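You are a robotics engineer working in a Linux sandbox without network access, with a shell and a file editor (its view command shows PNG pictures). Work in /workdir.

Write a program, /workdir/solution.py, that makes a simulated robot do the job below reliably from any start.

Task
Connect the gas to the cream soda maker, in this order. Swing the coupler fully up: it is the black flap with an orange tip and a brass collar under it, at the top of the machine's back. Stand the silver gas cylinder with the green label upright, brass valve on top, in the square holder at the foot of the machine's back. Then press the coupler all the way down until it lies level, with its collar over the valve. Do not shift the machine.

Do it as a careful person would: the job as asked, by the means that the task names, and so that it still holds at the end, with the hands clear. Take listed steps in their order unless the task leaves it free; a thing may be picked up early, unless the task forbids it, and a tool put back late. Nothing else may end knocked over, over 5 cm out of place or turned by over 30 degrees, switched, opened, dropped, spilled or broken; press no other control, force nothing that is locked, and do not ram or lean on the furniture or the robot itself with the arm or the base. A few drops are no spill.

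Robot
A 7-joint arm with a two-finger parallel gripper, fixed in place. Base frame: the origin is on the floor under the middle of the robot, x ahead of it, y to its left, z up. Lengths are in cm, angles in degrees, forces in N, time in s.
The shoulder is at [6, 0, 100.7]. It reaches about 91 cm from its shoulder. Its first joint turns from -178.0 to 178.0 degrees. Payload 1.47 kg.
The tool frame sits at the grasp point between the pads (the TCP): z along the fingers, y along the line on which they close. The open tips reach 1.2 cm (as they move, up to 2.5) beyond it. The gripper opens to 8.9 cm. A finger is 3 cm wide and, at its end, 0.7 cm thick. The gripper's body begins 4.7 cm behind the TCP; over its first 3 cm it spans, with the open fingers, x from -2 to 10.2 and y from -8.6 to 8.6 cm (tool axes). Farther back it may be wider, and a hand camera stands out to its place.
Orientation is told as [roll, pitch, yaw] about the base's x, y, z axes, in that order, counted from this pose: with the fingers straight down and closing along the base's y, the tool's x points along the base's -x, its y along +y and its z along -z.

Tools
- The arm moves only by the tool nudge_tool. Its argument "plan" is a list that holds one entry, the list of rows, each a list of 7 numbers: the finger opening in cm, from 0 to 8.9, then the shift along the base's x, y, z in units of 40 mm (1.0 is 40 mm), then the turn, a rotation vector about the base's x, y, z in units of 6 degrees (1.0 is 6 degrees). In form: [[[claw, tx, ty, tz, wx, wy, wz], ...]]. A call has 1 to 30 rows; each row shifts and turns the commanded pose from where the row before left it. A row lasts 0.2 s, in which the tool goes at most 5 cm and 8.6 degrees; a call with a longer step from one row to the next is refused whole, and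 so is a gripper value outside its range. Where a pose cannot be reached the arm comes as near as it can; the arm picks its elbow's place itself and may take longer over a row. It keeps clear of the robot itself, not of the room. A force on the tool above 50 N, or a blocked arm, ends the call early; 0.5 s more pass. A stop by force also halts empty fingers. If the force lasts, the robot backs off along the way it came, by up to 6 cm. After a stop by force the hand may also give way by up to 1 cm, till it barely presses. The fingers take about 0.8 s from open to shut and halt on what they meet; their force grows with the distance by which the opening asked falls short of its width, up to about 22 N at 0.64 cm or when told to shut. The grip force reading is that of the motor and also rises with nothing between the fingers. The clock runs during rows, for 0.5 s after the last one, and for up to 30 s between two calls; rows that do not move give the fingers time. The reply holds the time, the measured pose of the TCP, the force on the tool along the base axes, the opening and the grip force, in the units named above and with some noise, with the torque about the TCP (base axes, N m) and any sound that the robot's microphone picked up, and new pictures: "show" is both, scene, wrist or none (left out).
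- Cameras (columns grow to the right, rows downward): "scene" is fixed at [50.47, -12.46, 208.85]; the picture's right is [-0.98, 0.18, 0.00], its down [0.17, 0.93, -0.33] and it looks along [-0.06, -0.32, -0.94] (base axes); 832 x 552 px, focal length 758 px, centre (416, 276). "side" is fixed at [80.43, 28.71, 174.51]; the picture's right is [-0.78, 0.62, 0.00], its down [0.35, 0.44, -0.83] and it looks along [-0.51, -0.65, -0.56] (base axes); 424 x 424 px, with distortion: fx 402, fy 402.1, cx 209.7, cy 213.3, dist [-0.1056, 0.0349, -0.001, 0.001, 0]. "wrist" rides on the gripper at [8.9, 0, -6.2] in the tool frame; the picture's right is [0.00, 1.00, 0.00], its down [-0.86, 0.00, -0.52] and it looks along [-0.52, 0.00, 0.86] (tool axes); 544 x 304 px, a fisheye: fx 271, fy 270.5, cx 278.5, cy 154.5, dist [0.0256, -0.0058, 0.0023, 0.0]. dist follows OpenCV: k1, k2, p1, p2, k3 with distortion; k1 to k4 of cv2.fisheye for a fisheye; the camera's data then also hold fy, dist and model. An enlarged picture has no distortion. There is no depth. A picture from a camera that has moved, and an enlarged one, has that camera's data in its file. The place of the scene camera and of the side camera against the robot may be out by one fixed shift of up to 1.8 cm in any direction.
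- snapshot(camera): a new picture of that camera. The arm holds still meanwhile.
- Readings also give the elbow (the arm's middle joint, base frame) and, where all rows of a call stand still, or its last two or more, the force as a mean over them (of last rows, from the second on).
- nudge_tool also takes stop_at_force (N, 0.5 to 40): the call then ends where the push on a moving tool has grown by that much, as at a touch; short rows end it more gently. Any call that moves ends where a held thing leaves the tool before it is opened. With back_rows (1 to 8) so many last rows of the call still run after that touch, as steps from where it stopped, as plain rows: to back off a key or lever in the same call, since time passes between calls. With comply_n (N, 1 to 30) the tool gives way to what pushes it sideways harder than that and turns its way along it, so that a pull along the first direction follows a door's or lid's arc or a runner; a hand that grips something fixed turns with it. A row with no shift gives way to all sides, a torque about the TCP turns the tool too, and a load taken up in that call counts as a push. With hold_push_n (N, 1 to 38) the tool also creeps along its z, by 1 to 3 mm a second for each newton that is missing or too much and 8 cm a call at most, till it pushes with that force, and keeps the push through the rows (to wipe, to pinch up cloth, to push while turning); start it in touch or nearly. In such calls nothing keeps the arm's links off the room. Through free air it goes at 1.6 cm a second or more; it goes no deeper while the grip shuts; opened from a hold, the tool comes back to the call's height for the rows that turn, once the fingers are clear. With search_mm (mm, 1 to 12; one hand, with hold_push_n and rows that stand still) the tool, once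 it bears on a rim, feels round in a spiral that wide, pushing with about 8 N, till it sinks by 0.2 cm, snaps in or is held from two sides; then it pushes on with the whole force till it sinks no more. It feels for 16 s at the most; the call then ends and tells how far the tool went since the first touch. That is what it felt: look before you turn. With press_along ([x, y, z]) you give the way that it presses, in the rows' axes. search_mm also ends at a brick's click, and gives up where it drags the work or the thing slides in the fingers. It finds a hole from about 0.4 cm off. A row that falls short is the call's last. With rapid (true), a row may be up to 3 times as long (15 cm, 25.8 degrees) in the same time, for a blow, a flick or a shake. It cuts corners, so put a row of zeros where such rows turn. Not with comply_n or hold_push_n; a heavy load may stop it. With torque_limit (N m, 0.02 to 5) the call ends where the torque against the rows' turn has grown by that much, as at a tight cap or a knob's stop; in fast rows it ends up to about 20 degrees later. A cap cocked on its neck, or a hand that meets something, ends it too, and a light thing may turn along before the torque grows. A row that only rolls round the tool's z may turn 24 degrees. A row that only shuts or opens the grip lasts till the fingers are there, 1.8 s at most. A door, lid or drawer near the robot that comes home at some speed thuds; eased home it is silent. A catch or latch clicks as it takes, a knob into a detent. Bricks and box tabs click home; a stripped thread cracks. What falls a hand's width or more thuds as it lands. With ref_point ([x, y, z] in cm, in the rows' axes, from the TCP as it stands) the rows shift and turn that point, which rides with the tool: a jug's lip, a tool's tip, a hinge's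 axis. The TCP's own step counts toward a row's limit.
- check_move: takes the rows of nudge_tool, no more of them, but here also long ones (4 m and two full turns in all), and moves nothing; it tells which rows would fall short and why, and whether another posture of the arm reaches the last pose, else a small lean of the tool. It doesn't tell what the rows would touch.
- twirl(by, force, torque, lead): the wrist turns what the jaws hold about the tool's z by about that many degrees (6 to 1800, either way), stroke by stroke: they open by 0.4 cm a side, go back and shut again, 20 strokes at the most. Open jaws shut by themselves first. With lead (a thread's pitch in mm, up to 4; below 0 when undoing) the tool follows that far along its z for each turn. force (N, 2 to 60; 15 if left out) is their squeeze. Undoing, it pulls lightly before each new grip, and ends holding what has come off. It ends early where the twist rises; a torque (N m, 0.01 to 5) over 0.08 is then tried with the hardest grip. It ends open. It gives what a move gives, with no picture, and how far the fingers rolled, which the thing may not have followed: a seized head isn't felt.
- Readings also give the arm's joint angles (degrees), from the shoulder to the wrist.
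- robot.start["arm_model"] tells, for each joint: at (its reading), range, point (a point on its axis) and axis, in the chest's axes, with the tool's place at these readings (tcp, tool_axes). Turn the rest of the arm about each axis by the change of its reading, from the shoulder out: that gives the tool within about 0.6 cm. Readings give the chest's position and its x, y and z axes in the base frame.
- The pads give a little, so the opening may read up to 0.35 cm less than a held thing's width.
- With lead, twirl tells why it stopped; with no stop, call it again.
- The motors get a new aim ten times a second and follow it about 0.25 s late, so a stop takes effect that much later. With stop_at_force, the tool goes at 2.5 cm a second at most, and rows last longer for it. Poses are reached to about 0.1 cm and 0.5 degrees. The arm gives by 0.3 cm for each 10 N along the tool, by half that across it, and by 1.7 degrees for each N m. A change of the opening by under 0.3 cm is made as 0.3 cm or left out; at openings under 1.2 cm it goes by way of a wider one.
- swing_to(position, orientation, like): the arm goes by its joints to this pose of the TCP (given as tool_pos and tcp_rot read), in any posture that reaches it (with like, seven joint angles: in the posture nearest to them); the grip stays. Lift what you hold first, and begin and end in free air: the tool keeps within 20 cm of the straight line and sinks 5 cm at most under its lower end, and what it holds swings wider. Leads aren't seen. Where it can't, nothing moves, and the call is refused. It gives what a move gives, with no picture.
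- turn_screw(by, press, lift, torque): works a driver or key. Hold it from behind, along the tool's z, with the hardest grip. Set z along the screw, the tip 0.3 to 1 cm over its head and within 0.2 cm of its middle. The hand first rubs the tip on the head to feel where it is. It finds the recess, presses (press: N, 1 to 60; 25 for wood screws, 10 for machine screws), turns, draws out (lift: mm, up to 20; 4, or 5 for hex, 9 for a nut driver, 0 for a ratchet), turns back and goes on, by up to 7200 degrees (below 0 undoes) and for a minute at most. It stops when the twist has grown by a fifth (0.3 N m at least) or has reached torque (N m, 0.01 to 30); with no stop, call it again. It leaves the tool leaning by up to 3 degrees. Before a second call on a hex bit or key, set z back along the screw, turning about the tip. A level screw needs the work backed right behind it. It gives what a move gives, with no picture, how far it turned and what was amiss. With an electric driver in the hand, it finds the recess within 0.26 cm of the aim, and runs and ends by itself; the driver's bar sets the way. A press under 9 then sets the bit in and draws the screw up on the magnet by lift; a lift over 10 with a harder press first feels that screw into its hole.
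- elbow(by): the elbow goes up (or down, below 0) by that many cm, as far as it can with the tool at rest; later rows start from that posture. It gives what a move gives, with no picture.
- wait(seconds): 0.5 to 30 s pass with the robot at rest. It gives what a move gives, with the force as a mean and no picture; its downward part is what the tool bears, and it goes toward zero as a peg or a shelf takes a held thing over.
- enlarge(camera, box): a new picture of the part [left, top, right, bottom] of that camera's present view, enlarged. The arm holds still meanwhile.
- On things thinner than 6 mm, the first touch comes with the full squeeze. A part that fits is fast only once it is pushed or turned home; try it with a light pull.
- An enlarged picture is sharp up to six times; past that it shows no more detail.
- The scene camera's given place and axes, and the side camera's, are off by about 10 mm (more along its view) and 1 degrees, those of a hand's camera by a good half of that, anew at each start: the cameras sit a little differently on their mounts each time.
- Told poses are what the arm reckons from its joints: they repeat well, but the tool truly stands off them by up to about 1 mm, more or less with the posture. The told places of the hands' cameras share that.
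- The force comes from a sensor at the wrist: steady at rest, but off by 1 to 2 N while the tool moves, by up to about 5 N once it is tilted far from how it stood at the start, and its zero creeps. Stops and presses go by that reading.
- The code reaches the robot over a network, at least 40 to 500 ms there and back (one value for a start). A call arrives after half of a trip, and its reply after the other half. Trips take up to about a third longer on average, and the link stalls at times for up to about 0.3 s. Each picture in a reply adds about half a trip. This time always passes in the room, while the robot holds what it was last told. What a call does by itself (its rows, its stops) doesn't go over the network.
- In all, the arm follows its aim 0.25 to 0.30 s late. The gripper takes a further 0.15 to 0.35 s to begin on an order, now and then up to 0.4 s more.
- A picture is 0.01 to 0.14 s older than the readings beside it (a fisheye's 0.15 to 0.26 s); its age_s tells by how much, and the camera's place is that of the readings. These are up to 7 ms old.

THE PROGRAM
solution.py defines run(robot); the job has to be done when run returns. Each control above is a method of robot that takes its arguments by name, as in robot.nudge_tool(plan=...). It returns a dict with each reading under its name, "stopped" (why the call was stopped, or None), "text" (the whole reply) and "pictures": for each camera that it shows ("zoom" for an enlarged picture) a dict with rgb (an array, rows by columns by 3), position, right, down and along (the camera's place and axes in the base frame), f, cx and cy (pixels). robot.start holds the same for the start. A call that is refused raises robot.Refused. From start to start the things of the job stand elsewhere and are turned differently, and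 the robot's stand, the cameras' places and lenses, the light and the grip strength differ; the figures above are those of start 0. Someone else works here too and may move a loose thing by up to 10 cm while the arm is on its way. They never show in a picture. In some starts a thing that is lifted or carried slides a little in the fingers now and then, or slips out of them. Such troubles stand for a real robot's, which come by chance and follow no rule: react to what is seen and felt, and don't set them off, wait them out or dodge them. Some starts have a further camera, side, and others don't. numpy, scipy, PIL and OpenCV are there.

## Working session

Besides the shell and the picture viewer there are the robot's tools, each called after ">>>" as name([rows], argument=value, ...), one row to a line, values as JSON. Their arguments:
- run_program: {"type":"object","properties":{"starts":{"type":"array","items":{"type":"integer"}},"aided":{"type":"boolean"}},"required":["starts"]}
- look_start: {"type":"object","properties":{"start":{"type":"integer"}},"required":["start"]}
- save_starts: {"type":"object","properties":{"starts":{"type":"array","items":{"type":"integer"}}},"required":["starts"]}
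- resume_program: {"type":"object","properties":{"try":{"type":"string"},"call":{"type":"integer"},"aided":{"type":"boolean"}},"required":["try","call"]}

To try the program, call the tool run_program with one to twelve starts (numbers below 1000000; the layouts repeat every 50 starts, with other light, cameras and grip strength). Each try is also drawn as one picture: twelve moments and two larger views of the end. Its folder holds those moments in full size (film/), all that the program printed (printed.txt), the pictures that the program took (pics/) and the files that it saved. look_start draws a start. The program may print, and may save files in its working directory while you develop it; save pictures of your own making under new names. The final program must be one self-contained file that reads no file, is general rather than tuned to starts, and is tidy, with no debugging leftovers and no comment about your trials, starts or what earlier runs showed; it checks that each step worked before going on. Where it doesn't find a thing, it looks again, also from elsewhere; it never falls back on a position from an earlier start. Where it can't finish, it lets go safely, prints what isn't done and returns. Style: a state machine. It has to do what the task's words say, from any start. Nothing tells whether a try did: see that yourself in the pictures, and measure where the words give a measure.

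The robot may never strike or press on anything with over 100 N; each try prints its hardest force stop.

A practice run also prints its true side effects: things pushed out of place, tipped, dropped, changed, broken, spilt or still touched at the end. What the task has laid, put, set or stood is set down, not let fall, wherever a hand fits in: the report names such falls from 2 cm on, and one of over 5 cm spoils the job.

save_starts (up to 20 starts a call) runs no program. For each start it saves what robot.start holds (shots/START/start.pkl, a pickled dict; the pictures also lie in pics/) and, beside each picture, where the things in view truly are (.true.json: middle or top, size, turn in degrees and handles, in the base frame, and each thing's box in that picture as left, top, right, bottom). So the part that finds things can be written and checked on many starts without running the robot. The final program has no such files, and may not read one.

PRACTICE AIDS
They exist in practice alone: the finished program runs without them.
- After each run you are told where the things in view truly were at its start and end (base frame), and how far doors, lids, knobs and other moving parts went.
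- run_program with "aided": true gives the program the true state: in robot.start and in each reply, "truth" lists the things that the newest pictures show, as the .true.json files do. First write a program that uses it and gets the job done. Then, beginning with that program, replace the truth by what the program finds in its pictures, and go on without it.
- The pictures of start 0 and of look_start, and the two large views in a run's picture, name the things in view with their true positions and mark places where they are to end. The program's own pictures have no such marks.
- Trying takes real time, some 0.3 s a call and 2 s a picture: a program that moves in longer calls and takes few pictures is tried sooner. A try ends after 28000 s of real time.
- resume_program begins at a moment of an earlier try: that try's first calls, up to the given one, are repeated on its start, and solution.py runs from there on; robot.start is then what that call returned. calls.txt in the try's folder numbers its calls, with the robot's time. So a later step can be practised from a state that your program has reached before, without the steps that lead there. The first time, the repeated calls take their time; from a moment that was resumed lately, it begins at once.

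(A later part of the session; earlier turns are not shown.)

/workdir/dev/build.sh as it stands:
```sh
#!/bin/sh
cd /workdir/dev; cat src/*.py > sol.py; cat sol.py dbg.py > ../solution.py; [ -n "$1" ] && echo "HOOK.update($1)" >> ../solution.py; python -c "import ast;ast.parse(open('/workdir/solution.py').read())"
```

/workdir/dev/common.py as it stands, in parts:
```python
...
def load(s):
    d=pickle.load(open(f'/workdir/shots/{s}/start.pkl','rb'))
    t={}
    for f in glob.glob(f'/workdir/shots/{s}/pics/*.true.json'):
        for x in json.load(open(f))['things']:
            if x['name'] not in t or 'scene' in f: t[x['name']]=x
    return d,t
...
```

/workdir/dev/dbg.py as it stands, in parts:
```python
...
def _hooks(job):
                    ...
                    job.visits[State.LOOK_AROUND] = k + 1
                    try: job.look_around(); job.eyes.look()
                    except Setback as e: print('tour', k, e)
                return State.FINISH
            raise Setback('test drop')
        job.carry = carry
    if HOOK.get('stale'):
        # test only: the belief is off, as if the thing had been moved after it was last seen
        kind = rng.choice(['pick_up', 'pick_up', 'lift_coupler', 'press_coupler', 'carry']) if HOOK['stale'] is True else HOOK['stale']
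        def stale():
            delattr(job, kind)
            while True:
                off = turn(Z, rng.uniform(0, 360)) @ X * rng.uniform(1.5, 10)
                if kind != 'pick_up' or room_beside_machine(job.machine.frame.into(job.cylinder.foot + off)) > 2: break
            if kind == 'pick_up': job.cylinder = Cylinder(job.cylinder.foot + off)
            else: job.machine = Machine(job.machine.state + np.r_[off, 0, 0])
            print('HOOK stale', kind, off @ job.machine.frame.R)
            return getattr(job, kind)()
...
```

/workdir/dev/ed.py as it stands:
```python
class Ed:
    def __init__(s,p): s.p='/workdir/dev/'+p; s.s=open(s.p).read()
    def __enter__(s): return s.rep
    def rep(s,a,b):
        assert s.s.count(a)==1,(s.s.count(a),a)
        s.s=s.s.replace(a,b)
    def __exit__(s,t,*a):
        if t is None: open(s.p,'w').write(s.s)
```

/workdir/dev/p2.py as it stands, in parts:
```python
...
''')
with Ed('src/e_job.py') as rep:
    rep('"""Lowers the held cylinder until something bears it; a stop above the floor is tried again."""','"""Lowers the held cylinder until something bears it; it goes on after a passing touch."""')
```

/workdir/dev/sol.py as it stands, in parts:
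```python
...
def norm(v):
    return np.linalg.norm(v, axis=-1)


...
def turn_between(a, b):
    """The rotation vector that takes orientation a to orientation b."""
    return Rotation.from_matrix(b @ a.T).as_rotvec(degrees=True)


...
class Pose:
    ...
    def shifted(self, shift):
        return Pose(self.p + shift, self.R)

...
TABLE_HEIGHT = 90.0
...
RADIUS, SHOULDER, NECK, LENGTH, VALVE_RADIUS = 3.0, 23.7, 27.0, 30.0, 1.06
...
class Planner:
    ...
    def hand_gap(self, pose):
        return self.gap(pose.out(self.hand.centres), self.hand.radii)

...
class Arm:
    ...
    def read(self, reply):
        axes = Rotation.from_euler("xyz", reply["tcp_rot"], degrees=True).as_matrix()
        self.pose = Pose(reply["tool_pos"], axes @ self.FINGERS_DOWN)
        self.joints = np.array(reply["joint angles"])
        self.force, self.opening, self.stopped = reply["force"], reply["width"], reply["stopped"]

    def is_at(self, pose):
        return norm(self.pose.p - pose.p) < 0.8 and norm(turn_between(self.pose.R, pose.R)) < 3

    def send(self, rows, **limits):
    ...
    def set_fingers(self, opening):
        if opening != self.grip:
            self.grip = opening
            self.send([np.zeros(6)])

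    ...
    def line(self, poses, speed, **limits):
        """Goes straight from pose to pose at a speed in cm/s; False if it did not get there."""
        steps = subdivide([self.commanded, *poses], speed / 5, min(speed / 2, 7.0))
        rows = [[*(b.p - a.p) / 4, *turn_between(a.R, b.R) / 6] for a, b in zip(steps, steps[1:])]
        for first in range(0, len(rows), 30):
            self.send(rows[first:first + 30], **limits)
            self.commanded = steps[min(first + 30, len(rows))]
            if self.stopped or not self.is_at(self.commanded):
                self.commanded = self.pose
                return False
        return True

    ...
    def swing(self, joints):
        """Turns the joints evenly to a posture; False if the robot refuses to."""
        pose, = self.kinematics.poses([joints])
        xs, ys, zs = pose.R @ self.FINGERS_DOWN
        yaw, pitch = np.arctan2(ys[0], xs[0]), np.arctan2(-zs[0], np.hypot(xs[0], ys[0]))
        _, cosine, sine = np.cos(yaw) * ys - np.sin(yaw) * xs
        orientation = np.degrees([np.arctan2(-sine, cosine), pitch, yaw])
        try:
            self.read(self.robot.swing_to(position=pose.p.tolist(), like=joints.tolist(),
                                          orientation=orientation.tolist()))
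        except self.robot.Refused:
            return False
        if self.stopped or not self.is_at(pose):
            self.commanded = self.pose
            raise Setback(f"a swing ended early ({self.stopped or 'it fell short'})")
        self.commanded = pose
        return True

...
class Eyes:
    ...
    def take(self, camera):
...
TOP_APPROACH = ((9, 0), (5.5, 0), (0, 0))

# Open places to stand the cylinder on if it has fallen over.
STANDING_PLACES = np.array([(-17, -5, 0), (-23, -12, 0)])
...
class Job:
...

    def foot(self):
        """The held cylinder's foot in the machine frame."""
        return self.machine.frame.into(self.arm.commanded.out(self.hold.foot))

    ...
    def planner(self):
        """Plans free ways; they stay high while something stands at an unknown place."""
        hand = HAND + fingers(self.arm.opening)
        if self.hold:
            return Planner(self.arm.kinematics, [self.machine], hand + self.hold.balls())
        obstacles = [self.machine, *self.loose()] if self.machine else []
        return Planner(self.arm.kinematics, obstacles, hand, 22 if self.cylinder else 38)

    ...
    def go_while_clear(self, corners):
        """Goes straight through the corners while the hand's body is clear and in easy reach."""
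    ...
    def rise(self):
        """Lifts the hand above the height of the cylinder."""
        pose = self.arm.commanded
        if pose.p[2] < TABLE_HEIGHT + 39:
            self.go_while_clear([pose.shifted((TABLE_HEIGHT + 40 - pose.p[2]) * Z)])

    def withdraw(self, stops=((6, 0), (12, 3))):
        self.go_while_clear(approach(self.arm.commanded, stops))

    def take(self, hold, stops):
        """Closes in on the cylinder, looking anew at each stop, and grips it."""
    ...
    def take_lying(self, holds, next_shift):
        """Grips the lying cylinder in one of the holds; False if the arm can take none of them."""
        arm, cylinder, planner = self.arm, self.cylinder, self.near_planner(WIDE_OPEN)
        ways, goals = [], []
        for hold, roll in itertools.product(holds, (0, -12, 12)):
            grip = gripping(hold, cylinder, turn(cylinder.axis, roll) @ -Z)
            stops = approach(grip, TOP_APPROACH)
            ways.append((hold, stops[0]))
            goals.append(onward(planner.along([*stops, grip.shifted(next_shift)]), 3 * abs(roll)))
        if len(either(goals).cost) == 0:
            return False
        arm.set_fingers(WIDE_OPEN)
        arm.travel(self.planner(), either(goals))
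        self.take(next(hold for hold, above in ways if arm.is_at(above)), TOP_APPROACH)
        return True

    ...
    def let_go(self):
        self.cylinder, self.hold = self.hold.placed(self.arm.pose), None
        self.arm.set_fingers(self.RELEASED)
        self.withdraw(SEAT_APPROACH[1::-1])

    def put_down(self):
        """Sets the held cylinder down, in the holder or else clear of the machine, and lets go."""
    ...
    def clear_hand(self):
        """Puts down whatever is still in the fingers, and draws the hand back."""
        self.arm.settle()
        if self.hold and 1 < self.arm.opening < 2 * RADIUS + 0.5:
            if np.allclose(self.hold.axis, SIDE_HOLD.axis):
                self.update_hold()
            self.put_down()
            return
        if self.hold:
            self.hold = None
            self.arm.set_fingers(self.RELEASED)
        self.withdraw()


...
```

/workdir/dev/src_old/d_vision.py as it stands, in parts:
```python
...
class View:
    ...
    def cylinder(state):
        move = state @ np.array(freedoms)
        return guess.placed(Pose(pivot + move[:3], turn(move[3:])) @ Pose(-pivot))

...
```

>>> run_program(starts=[152,153,159,162,165,170], aided=true)

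```text
start 152: the program ran to its end; ended at 177 s after 112 calls; force stops 0; side effects: none; picture: runs/030_start152/film.png
truly, at the start (base frame, cm): gas cylinder coupler middle [49.5, -41.1, 124.2], turned to -3.0 degrees (shut -3.0, open 110.0); spare gas cylinder middle [21.4, -53.9, 105.0], turned -171.0 degrees; gas cylinder bay top [49.8, -40.4, 92.0], turned -25.0 degrees; notebook middle [56.6, -2.1, 90.6], turned 139.0 degrees
truly, at the end (base frame, cm): gas cylinder coupler middle [49.5, -41.0, 124.4], turned to -0.6 degrees (shut -3.0, open 110.0); spare gas cylinder middle [49.8, -40.3, 107.0], turned -162.0 degrees; soda maker gas button middle [44.5, -51.6, 125.4], slid to -0.0 (shut 0.0, open 0.4); soda maker clamp middle [44.3, -52.2, 117.6], slid to 0.04 (shut 0.0, open 3.8); soda maker middle [46.9, -46.6, 107.5], turned -25.0 degrees
truly, parts that move: gas cylinder coupler turns from -3 (shut) to 110 (open) degrees: -3 at the start, -3 to 110 on the way, -0.6 at the end; soda maker gas button slides from 0 (shut) to 4 (open) mm: -0 at the start, -0 to -0 on the way, -0 at the end; soda maker clamp slides from 0 (shut) to 38 (open) mm: 0.2 at the start, 0.2 to 0.4 on the way, 0.4 at the end
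HOOK stale pick_up [ 1.19 -4.27  0.  ]
Setback in PICK_UP: the cylinder is no longer where it was
Done: the gas is connected; the machine is 0.0 cm from where it was.
locate survey assess lift_coupler assess pick_up recover assess pick_up carry cross_rim set_in assess press_coupler assess finish

start 153: the program ran to its end; ended at 206 s after 110 calls; force stops 0; side effects: none; picture: runs/030_start153/film.png
truly, at the start (base frame, cm): gas cylinder coupler middle [64.0, 0.9, 124.2], turned to -3.0 degrees (shut -3.0, open 110.0); spare gas cylinder middle [47.0, -14.8, 105.0], turned 41.0 degrees; gas cylinder bay top [63.8, 1.7, 92.0], turned 20.0 degrees; soda maker gas button middle [68.0, -10.0, 125.4], slid to -0.0 (shut 0.0, open 0.4); soda maker clamp middle [68.2, -10.6, 117.7], slid to 0.02 (shut 0.0, open 3.8); soda maker middle [66.1, -4.8, 107.5], turned 20.0 degrees
truly, at the end (base frame, cm): gas cylinder coupler middle [64.0, 1.0, 124.4], turned to -0.6 degrees (shut -3.0, open 110.0); spare gas cylinder middle [63.7, 1.7, 107.0], turned 41.0 degrees; soda maker gas button middle [68.0, -10.0, 125.4], slid to -0.0 (shut 0.0, open 0.4); soda maker clamp middle [68.2, -10.6, 117.6], slid to 0.05 (shut 0.0, open 3.8); soda maker middle [66.1, -4.8, 107.5], turned 20.0 degrees
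truly, parts that move: gas cylinder coupler turns from -3 (shut) to 110 (open) degrees: -3 at the start, -3 to 110 on the way, -0.6 at the end; soda maker gas button slides from 0 (shut) to 4 (open) mm: -0 at the start, -0 to -0 on the way, -0 at the end; soda maker clamp slides from 0 (shut) to 38 (open) mm: 0.2 at the start, 0.2 to 0.5 on the way, 0.5 at the end
HOOK stale pick_up [9.17 0.06 0.  ]
Setback in PICK_UP: the cylinder is no longer where it was
Done: the gas is connected; the machine is 0.0 cm from where it was.
locate survey assess lift_coupler assess pick_up recover assess pick_up carry cross_rim set_in assess press_coupler assess finish

start 159: the program ran to its end; ended at 327 s after 205 calls; force stops 0; side effects: none; picture: runs/030_start159/film.png
truly, at the start (base frame, cm): gas cylinder coupler middle [53.0, -44.6, 124.2], turned to -3.0 degrees (shut -3.0, open 110.0); spare gas cylinder middle [19.7, -60.8, 105.0], turned 139.0 degrees; gas cylinder bay top [53.3, -43.9, 92.0], turned -25.0 degrees; notebook middle [60.1, -5.7, 90.6], turned 139.0 degrees
truly, at the end (base frame, cm): gas cylinder coupler middle [53.0, -44.6, 124.4], turned to -0.6 degrees (shut -3.0, open 110.0); spare gas cylinder middle [53.6, -43.9, 107.0], turned 148.0 degrees; soda maker gas button middle [48.1, -55.2, 125.4], slid to -0.0 (shut 0.0, open 0.4); soda maker clamp middle [47.8, -55.8, 117.6], slid to 0.06 (shut 0.0, open 3.8); soda maker middle [50.4, -50.2, 107.5], turned -25.0 degrees
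truly, parts that move: gas cylinder coupler turns from -3 (shut) to 110 (open) degrees: -3 at the start, -3 to 110 on the way, -0.6 at the end; soda maker gas button slides from 0 (shut) to 4 (open) mm: -0 at the start, -0 to -0 on the way, -0 at the end; soda maker clamp slides from 0 (shut) to 38 (open) mm: 0.2 at the start, 0.2 to 0.6 on the way, 0.6 at the end
HOOK stale pick_up [-5.3   2.11  0.  ]
Setback in PICK_UP: the cylinder is no longer where it was
Setback in CARRY: the hand no longer bears its load
Setback in CARRY: the hand no longer bears its load
Setback in REGRIP: the cylinder did not come up with the hand
Done: the gas is connected; the machine is 0.0 cm from where it was.
locate survey assess lift_coupler assess pick_up recover assess look_around assess pick_up carry recover assess look_around assess pick_up carry recover assess pick_up carry cross_rim set_in assess regrip recover assess regrip set_in assess press_coupler assess finish

start 162: the program ran to its end; ended at 195 s after 116 calls; force stops 0; side effects: none; picture: runs/030_start162/film.png
truly, at the start (base frame, cm): gas cylinder coupler middle [69.0, -4.1, 124.2], turned to -3.0 degrees (shut -3.0, open 110.0); spare gas cylinder middle [52.7, -39.5, 105.0], turned -115.0 degrees; gas cylinder bay top [68.8, -3.3, 92.0], turned 20.0 degrees; soda maker gas button middle [73.0, -15.0, 125.4], slid to -0.0 (shut 0.0, open 0.4); soda maker middle [71.1, -9.8, 107.5], turned 20.0 degrees; soda maker clamp middle [73.2, -15.6, 117.7], slid to 0.02 (shut 0.0, open 3.8)
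truly, at the end (base frame, cm): gas cylinder coupler middle [69.0, -4.0, 124.4], turned to -0.6 degrees (shut -3.0, open 110.0); spare gas cylinder middle [68.7, -3.3, 107.0], turned -97.0 degrees; gas cylinder bay top [68.8, -3.3, 92.0], turned 20.0 degrees; soda maker gas button middle [73.0, -15.0, 125.4], slid to -0.0 (shut 0.0, open 0.4); soda maker clamp middle [73.2, -15.6, 117.6], slid to 0.05 (shut 0.0, open 3.8); soda maker middle [71.1, -9.8, 107.5], turned 20.0 degrees
truly, parts that move: gas cylinder coupler turns from -3 (shut) to 110 (open) degrees: -3 at the start, -3 to 110 on the way, -0.6 at the end; soda maker gas button slides from 0 (shut) to 4 (open) mm: -0 at the start, -0 to -0 on the way, -0 at the end; soda maker clamp slides from 0 (shut) to 38 (open) mm: 0.2 at the start, 0.2 to 0.5 on the way, 0.5 at the end
HOOK stale pick_up [ 3.  -3.2  0. ]
Setback in PICK_UP: the cylinder is no longer where it was
Done: the gas is connected; the machine is 0.0 cm from where it was.
locate survey assess lift_coupler assess pick_up recover assess pick_up carry cross_rim set_in assess press_coupler assess finish

start 165: the program ran to its end; ended at 213 s after 129 calls; force stops 0; side effects: none; picture: runs/030_start165/film.png
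truly, at the start (base frame, cm): gas cylinder coupler middle [14.1, 69.0, 124.2], turned to -3.0 degrees (shut -3.0, open 110.0); spare gas cylinder middle [40.4, 65.7, 105.0], turned 75.0 degrees; gas cylinder bay top [13.3, 68.8, 92.0], turned 110.0 degrees
truly, at the end (base frame, cm): gas cylinder coupler middle [14.0, 69.0, 124.4], turned to -0.6 degrees (shut -3.0, open 110.0); spare gas cylinder middle [13.5, 68.7, 107.0], turned 70.0 degrees; gas cylinder bay top [13.3, 68.8, 92.0], turned 110.0 degrees; soda maker gas button middle [25.0, 73.0, 125.4], slid to -0.0 (shut 0.0, open 0.4); soda maker clamp middle [25.6, 73.2, 117.6], slid to 0.05 (shut 0.0, open 3.8); soda maker middle [19.8, 71.1, 107.5], turned 110.0 degrees
truly, parts that move: gas cylinder coupler turns from -3 (shut) to 110 (open) degrees: -3 at the start, -3 to 110 on the way, -0.6 at the end; soda maker gas button slides from 0 (shut) to 4 (open) mm: -0 at the start, -0 to -0 on the way, -0 at the end; soda maker clamp slides from 0 (shut) to 38 (open) mm: 0.2 at the start, 0.2 to 0.5 on the way, 0.5 at the end
HOOK stale pick_up [-4.92 -0.49  0.  ]
Setback in PICK_UP: the cylinder is no longer where it was
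Done: the gas is connected; the machine is 0.0 cm from where it was.
locate survey assess lift_coupler assess pick_up recover assess pick_up carry cross_rim set_in assess press_coupler assess finish

start 170: the program ran to its end; ended at 226 s after 128 calls; force stops 0; side effects: none; picture: runs/030_start170/film.png
truly, at the start (base frame, cm): gas cylinder coupler middle [19.1, 64.0, 124.2], turned to -3.0 degrees (shut -3.0, open 110.0); spare gas cylinder middle [50.6, 40.6, 105.0], turned -150.0 degrees; gas cylinder bay top [18.3, 63.8, 92.0], turned 110.0 degrees
truly, at the end (base frame, cm): gas cylinder coupler middle [19.0, 64.0, 124.4], turned to -0.6 degrees (shut -3.0, open 110.0); spare gas cylinder middle [18.3, 63.6, 107.0], turned -142.0 degrees; gas cylinder bay top [18.3, 63.8, 92.0], turned 110.0 degrees; soda maker gas button middle [30.0, 68.0, 125.4], slid to -0.0 (shut 0.0, open 0.4); soda maker clamp middle [30.6, 68.2, 117.6], slid to 0.05 (shut 0.0, open 3.8); soda maker middle [24.8, 66.1, 107.5], turned 110.0 degrees
truly, parts that move: gas cylinder coupler turns from -3 (shut) to 110 (open) degrees: -3 at the start, -3 to 110 on the way, -0.6 at the end; soda maker gas button slides from 0 (shut) to 4 (open) mm: -0 at the start, -0 to -0 on the way, -0 at the end; soda maker clamp slides from 0 (shut) to 38 (open) mm: 0.2 at the start, 0.2 to 0.5 on the way, 0.5 at the end
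HOOK stale pick_up [7.77 2.07 0.  ]
Setback in PICK_UP: the cylinder is no longer where it was
Done: the gas is connected; the machine is 0.0 cm from where it was.
locate survey assess lift_coupler assess pick_up recover assess pick_up carry cross_rim set_in assess press_coupler assess finish
```

```bash
cd /workdir/dev && python dig.py 030 | cut -c1-230; python - <<'EOF'
import pickle,cv2,numpy as np
ims=[]
for run,st in (('029_start128','cross_rim'),('029_start120','cross_rim'),('030_start159','set_in')):
    P=pickle.load(open(f'/workdir/runs/{run}/log.pkl','rb'))['pics']
    x=[x for x in P if x['state']==st and x['camera']=='wrist'][0]
    im=cv2.imdecode(x['data']['rgb'],1)[...,::-1]; ims.append(cv2.resize(im,(420,int(420*im.shape[0]/im.shape[1]))))
cv2.imwrite('a.png',np.hstack(ims))
EOF
grep 'evidence scene\|== \|Setback' ../runs/030_start159/full.txt | awk '$1!="evidence" || $NF>0.25' | cut -c1-90 | head -60
```

```text
030_start152 gap 2.2 off>10: [12] ref 0 body 0.82 cpl 0.80 cal 0.79 [-3.0, 110.2, 110.2, 110.2, -0.3] ev 0.07 slide [(-0.3, 0.79), (-0.3, 0.76), (-0.2, 0.79)] side 
030_start153 gap 2.0 off>10: [] ref 0 body 0.87 cpl 0.75 cal 0.87 [-3.1, 110.0, 109.9, 109.8, -0.3] ev 0.04 slide [(-0.2, 0.72), (-0.2, 0.62), (-0.2, 0.72)] side 
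030_start159 gap 6.9 off>10: [11] ref 0 body 0.79 cpl 0.72 cal 0.83 [-3.0, 110.2, 109.9, 109.8, 109.9, 109.9, 109.8, 109.8, 109.8, 109.9, -0.5] ev 0.04 slide [(3.9, 0.71), (3.8, 0.79), (1.4, 0.52), (1.4, 0.52), (3.5, 0.71), (1.5, 
030_start162 gap 2.5 off>10: [] ref 0 body 0.91 cpl 0.77 cal 0.82 [-3.0, 109.9, 109.8, 109.8, 0.1] ev 0.07 slide [(-0.3, 0.68), (-0.3, 0.73), (-0.4, 0.68)] side 
030_start165 gap 4.0 off>10: [20, 18, 20, 17] ref 0 body 0.86 cpl 0.82 cal 0.88 [-3.3, 110.1, 109.9, 109.9, -0.8] ev 0.07 slide [(-0.3, 0.78), (-0.3, 0.75), (0.2, 0.8)] side 
030_start170 gap -0.1 off>10: [13] ref 0 body 0.85 cpl 0.73 cal 0.87 [-2.9, 109.9, 109.2, 109.3, -0.6] ev 0.08 slide [(-0.3, 0.76), (-0.2, 0.79), (-0.2, 0.8)] side 
== locate
        evidence scene [-23.62 -31.26   0.  ]  0.53
== survey
== assess
        evidence scene+wrist+side [-23.28 -29.53   0.  ]  0.56
== lift_coupler
== assess
        evidence scene+wrist+side [-23.28 -29.52   0.  ]  0.56
== pick_up
Setback in PICK_UP: the cylinder is no longer where it was
== recover
== assess
        evidence scene+wrist+side [-23.66 -29.62   0.  ]  0.34
== look_around
== assess
        evidence scene+wrist+side [-23.28 -29.52   0.  ]  0.53
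== pick_up
== carry
Setback in CARRY: the hand no longer bears its load
== recover
== assess
        evidence scene+wrist+side [-22.93 -28.42   0.  ]  0.35
== look_around
== assess
        evidence scene+wrist+side [-22.39 -28.39   0.  ]  0.45
== pick_up
== carry
Setback in CARRY: the hand no longer bears its load
== recover
== assess
        evidence scene+wrist+side [-20.03 -21.2    0.  ]  0.44
        evidence scene+wrist+side [-11.44  -7.7    0.  ]  0.3
== pick_up
== carry
== cross_rim
== set_in
== assess
        evidence scene+wrist+side [ 0.02 -0.02  2.  ]  0.55
== regrip
Setback in REGRIP: the cylinder did not come up with the hand
== recover
== assess
        evidence scene+wrist+side [-0.22 -0.09  2.  ]  0.57
== regrip
== set_in
== assess
        evidence scene+wrist+side [-0.01  0.14  2.  ]  0.57
== press_coupler
== assess
== finish
```

View /workdir/dev/a.png

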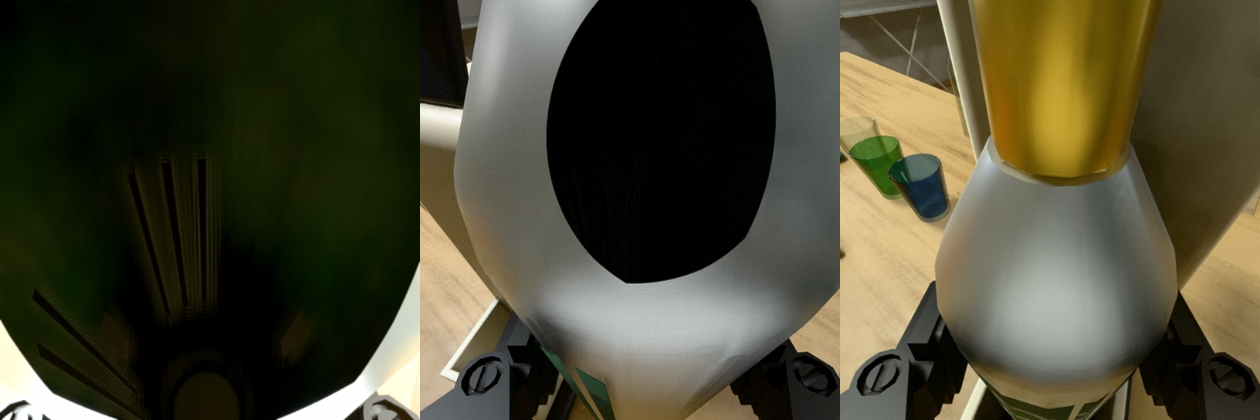

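```bash
cd /workdir/runs; grep -v '^      fit\|evidence' 030_start170/full.txt | cut -c1-150 | grep -B4 -A3 'gap -\|gap 0\.' | head -30; echo; grep -v '^      fit\|evidence' 030_start165/full.txt | cut -c1-175 | grep -B1 'off-like [12][0-9]' | head -14
```

```text
   #61 pic 18 wrist true cyl [-32.79 -22.42  14.99] tilt 0 in hand [-20.55   7.91  20.29]
Setback in PICK_UP: the cylinder is no longer where it was
== recover
   #62 wait t=103.5 [-24.91  -8.26  40.13] [-41  34 138 114 -96  82  85] gap 11.1 F [ 0.4 -0.5 -0.3] T [ 0.05 -0.01  0.09] w 8.88   
   #63 nudge t=106.2 [-24.92   2.19  45.34] [-40  34 154 111 -90  97  82] gap -0.1 F [ 0.3 -0.2 -0.2] T [0.03 0.   0.05] w 8.88 rows 9  
   -> State.ASSESS machine [ 18.2   63.58  90.01 110.28 109.91] cyl None cpu 0.0
== assess
   #64 pic 19 scene true cyl [-32.79 -22.42  14.99] tilt 0 in hand [-22.83   7.85  31.72]

   #23 swing t=29.1 [-10.43   1.01  53.61] [ 74  -8   1  86  30  33 -52] gap 5.5 F [ 0.3 -0.2 -0.2] T [0.05 0.01 0.04] w 8.89 off-like 1   
   #24 swing t=30.5 [-6.37 -3.19 47.02] [ 73   0   2  88  31  25 -48] gap 8.8 F [ 0.2  0.  -0.3] T [ 0.05 -0.01  0.01] w 8.89 off-like 20 [ 54.  -0.  22.  88.  31.  25. -48.] 
   #25 swing t=33.0 [-6.42 -1.93 50.27] [ 73  -1   4  87  20  22 -60] gap 7.7 F [ 0.3  0.  -0.2] T [0.05 0.01 0.03] w 8.89 off-like 18 [ 55.  -1.  22.  87.  20.  22. -60.]  
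   #26 swing t=34.6 [-3.69  0.49 52.43] [ 75   2   6  83  31  19 -73] gap 7.1 F [ 0.3 -0.2 -0.4] T [0.08 0.   0.03] w 8.89 off-like 20 [ 55.   2.  26.  83.  30.  19. -72.]  
--
   #61 swing t=97.6 [-19.69 -12.13  36.63] [-23  34 118 103 -82  58  58] gap 11.0 F [ 0.8  0.1 -0.2] T [0.04 0.02 0.03] w 8.89 off-like 2   
   #62 swing t=99.0 [-21.13 -13.7   40.08] [-31  28 121 105 -95  54  78] gap 11.5 F [ 0.1 -0.1 -0.1] T [ 0.03 -0.02  0.  ] w 8.89 off-like 10 [ -22.   37.  120.  105. -102.   
--
   #69 swing t=113.6 [-22.99  -8.87  45.78] [ -20   43  132  105 -103   76   74] gap 10.2 F [ 0.6 -0.2 -0.1] T [0.04 0.   0.05] w 8.89 off-like 2   
   #70 swing t=115.0 [-16.24 -13.14  40.09] [  -8   34  110   98 -103   66   78] gap 10.8 F [ 0.1  0.1 -0.2] T [ 0.03 -0.02  0.01] w 8.89 off-like 17 [   3.   51.  117.   99. 
```

```bash
cd /workdir/dev && cat > /tmp/e.py <<'EOF'
from ed import Ed
with Ed('src/e_job.py') as rep:
    rep('''        pose = self.arm.commanded
        if pose.p[2] < TABLE_HEIGHT + 39:
            self.go_while_clear([pose.shifted((TABLE_HEIGHT + 40 - pose.p[2]) * Z)])
''','''        if self.is_low():
            pose = self.arm.commanded
            self.go_while_clear([pose.shifted((ABOVE_CYLINDER - pose.p[2]) * Z)])
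''')
    rep('''    def foot(self):
''','''    def is_low(self):
        return self.arm.commanded.p[2] < ABOVE_CYLINDER - 1

    def foot(self):
''')
    rep('''            self.arm.set_fingers(self.RELEASED)
        self.withdraw()
''','''            self.arm.set_fingers(self.RELEASED)
        if self.is_low() or self.planner().hand_gap(self.arm.commanded) < 5:
            self.withdraw()
''')
    rep('''# Open places to stand''','''# The height of the tool, in the base frame, at which the hand passes over a standing cylinder.
ABOVE_CYLINDER = TABLE_HEIGHT + LENGTH + 10

# Open places to stand''')
    rep("and draws the hand back.","and draws the hand back into free air.")
with Ed('dbg.py') as rep:
    rep("rng.choice(['pick_up', 'pick_up', 'lift_coupler', 'press_coupler', 'carry'])","rng.choice(['lift_coupler', 'press_coupler'])")
    rep("rng.uniform(1.5, 10)","rng.uniform(1.5, 10 if kind == 'pick_up' else 7)")
EOF
PYTHONPATH=. python /tmp/e.py && sh build.sh "stale=True, seed=2" && awk 'length>100{print FILENAME": "FNR}' sol.py
```

```text
(no output)
```

>>> run_program(starts=[171,173,174,178], aided=true)

```text
start 171: the program ran to its end; ended at 171 s after 114 calls; force stops 0; side effects: none; picture: runs/031_start171/film.png
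truly, at the start (base frame, cm): gas cylinder coupler middle [37.5, 53.0, 124.2], turned to -3.0 degrees (shut -3.0, open 110.0); spare gas cylinder middle [45.5, 13.8, 105.0], turned -155.0 degrees; gas cylinder bay top [36.8, 53.3, 92.0], turned 65.0 degrees; soda maker gas button middle [48.1, 48.1, 125.4], slid to -0.0 (shut 0.0, open 0.4); soda maker clamp middle [48.7, 47.8, 117.7], slid to 0.02 (shut 0.0, open 3.8)
truly, at the end (base frame, cm): gas cylinder coupler middle [37.5, 53.0, 124.4], turned to -0.6 degrees (shut -3.0, open 110.0); spare gas cylinder middle [36.7, 53.3, 107.0], turned -127.0 degrees; soda maker gas button middle [48.1, 48.1, 125.4], slid to -0.0 (shut 0.0, open 0.4); soda maker clamp middle [48.7, 47.8, 117.6], slid to 0.05 (shut 0.0, open 3.8); soda maker middle [43.1, 50.4, 107.5], turned 65.0 degrees
truly, parts that move: gas cylinder coupler turns from -3 (shut) to 110 (open) degrees: -3 at the start, -3 to 110 on the way, -0.6 at the end; soda maker gas button slides from 0 (shut) to 4 (open) mm: -0 at the start, -0 to -0 on the way, -0 at the end; soda maker clamp slides from 0 (shut) to 38 (open) mm: 0.2 at the start, 0.2 to 0.5 on the way, 0.5 at the end
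HOOK stale press_coupler [-6.18 -1.75  0.  ]
Setback in PRESS_COUPLER: the machine does not show where it was
Done: the gas is connected; the machine is 0.0 cm from where it was.
locate survey assess lift_coupler assess pick_up carry cross_rim set_in assess press_coupler recover assess press_coupler assess finish

start 173: the program ran to its end; ended at 174 s after 118 calls; force stops 0; side effects: none; picture: runs/031_start173/film.png
truly, at the start (base frame, cm): gas cylinder coupler middle [64.0, 0.9, 124.2], turned to -3.0 degrees (shut -3.0, open 110.0); spare gas cylinder middle [54.5, -29.0, 105.0], turned -33.0 degrees; gas cylinder bay top [63.8, 1.7, 92.0], turned 20.0 degrees; soda maker gas button middle [68.0, -10.0, 125.4], slid to -0.0 (shut 0.0, open 0.4); soda maker clamp middle [68.2, -10.6, 117.7], slid to 0.02 (shut 0.0, open 3.8); soda maker middle [66.1, -4.8, 107.5], turned 20.0 degrees
truly, at the end (base frame, cm): gas cylinder coupler middle [64.0, 1.0, 124.4], turned to -0.6 degrees (shut -3.0, open 110.0); spare gas cylinder middle [63.8, 1.8, 107.0], turned -35.0 degrees; soda maker gas button middle [68.0, -10.0, 125.4], slid to -0.0 (shut 0.0, open 0.4); soda maker clamp middle [68.2, -10.6, 117.6], slid to 0.05 (shut 0.0, open 3.8); soda maker middle [66.1, -4.8, 107.5], turned 20.0 degrees
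truly, parts that move: gas cylinder coupler turns from -3 (shut) to 110 (open) degrees: -3 at the start, -3 to 110 on the way, -0.6 at the end; soda maker gas button slides from 0 (shut) to 4 (open) mm: -0 at the start, -0 to -0 on the way, -0 at the end; soda maker clamp slides from 0 (shut) to 38 (open) mm: 0.2 at the start, 0.2 to 0.5 on the way, 0.5 at the end
HOOK stale press_coupler [ 1.57 -0.8   0.  ]
Setback in PRESS_COUPLER: the machine does not show where it was
Done: the gas is connected; the machine is 0.0 cm from where it was.
locate survey assess lift_coupler assess look_around assess pick_up carry cross_rim set_in assess press_coupler recover assess press_coupler assess finish

start 174: the program ran to its end; ended at 201 s after 116 calls; force stops 0; side effects: none; picture: runs/031_start174/film.png
truly, at the start (base frame, cm): gas cylinder coupler middle [45.9, -44.6, 124.2], turned to -3.0 degrees (shut -3.0, open 110.0); spare gas cylinder middle [10.2, -52.0, 105.0], turned -2.0 degrees; gas cylinder bay top [46.3, -43.9, 92.0], turned -25.0 degrees; notebook middle [53.0, -5.7, 90.6], turned 139.0 degrees
truly, at the end (base frame, cm): gas cylinder coupler middle [45.9, -44.6, 124.4], turned to -0.6 degrees (shut -3.0, open 110.0); spare gas cylinder middle [46.1, -43.7, 107.0], turned 18.0 degrees; soda maker gas button middle [41.0, -55.2, 125.4], slid to -0.0 (shut 0.0, open 0.4); soda maker clamp middle [40.7, -55.8, 117.6], slid to 0.05 (shut 0.0, open 3.8); soda maker middle [43.3, -50.2, 107.5], turned -25.0 degrees
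truly, parts that move: gas cylinder coupler turns from -3 (shut) to 110 (open) degrees: -3 at the start, -3 to 110 on the way, -0.6 at the end; soda maker gas button slides from 0 (shut) to 4 (open) mm: -0 at the start, -0 to -0 on the way, -0 at the end; soda maker clamp slides from 0 (shut) to 38 (open) mm: 0.2 at the start, 0.2 to 0.5 on the way, 0.5 at the end
HOOK stale lift_coupler [-5.41  0.51  0.  ]
Setback in LIFT_COUPLER: the machine does not show where it was
Done: the gas is connected; the machine is 0.0 cm from where it was.
locate survey assess lift_coupler recover assess lift_coupler assess pick_up carry cross_rim set_in assess press_coupler assess finish

start 178: the program ran to its end; ended at 180 s after 113 calls; force stops 0; side effects: none; picture: runs/031_start178/film.png
truly, at the start (base frame, cm): gas cylinder coupler middle [45.9, -51.7, 124.2], turned to -3.0 degrees (shut -3.0, open 110.0); spare gas cylinder middle [30.1, -75.9, 105.0], turned 99.0 degrees; gas cylinder bay top [46.3, -51.0, 92.0], turned -25.0 degrees; notebook middle [53.0, -12.7, 90.6], turned 139.0 degrees
truly, at the end (base frame, cm): gas cylinder coupler middle [46.0, -51.6, 124.4], turned to -0.6 degrees (shut -3.0, open 110.0); spare gas cylinder middle [46.3, -50.9, 107.0], turned 67.0 degrees; gas cylinder bay top [46.3, -51.0, 92.0], turned -25.0 degrees; soda maker gas button middle [41.0, -62.2, 125.4], slid to -0.0 (shut 0.0, open 0.4); soda maker clamp middle [40.7, -62.8, 117.6], slid to 0.05 (shut 0.0, open 3.8); soda maker middle [43.3, -57.2, 107.5], turned -25.0 degrees
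truly, parts that move: gas cylinder coupler turns from -3 (shut) to 110 (open) degrees: -3 at the start, -3 to 110 on the way, -0.6 at the end; soda maker gas button slides from 0 (shut) to 4 (open) mm: -0 at the start, -0 to -0 on the way, -0 at the end; soda maker clamp slides from 0 (shut) to 38 (open) mm: 0.2 at the start, 0.2 to 0.5 on the way, 0.5 at the end
HOOK stale press_coupler [3.65 2.22 0.  ]
Setback in PRESS_COUPLER: the machine does not show where it was
Done: the gas is connected; the machine is 0.0 cm from where it was.
locate survey assess lift_coupler assess pick_up carry cross_rim set_in assess press_coupler recover assess press_coupler assess finish
```

```bash
cd /workdir/dev && cat > /tmp/e.py <<'EOF'
from ed import Ed
with Ed('src/e_job.py') as rep:
    rep('''        self.take(next(hold for hold, above in ways if arm.is_at(above)), TOP_APPROACH)
''','''        hold, _ = min(ways, key=lambda way: arm.miss(way[1]))
        self.take(hold, TOP_APPROACH)
''')
with Ed('src/c_arm.py') as rep:
    rep('''    def is_at(self, pose):
        return norm(self.pose.p - pose.p) < 0.8 and norm(turn_between(self.pose.R, pose.R)) < 3
''','''    def miss(self, pose):
        """How far the tool is from a pose; up to 1 it counts as being there."""
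        return max(norm(self.pose.p - pose.p) / 0.8, norm(turn_between(self.pose.R, pose.R)) / 3)
''')
    rep("if self.stopped or not self.is_at(self.commanded):","if self.stopped or self.miss(self.commanded) > 1:")
    rep("if self.stopped or not self.is_at(pose):","if self.stopped or self.miss(pose) > 1:")
EOF
PYTHONPATH=. python /tmp/e.py && sh build.sh && grep -c is_at sol.py; awk 'length>100{print FILENAME": "FNR}' sol.py; export OMP_NUM_THREADS=1; python fake.py 5 4 l; python - <<'EOF'
s=open('/workdir/dev/sol.py').read().rstrip('\n')+'\n'
open('/workdir/solution.py','w').write(s)
EOF
cd /workdir; grep -n -i 'truth\|open(\|pickle\|debug\|hook\|start [0-9]\|todo' solution.py; grep -n 'print(' solution.py; wc -l solution.py; md5sum solution.py
```

```text
0
OK   (110, -62, 6, -29, 12, 123) calls 94 swung 1016 8s  []
OK   (110, -67, 25, -28, -15, -156) calls 85 swung 861 7s  []
OK   (65, -54, 4, -24, -22, -106) calls 86 swung 776 8s  []
OK   (110, -65, 30, -21, -15, -95) calls 81 swung 824 5s  []
1322:                print(f"Setback in {state.name}: {setback}")
1506:            print(f"Done: the gas is connected; the machine is {shifted:.1f} cm from where it was.")
1511:            print(f"The hand could not be cleared: {setback}")
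1515:        print("Not done: " + "; ".join(step for step, done in steps.items() if not done) + ".")
1741 solution.py
027de519b25605f320875d37625930c4  solution.py
```

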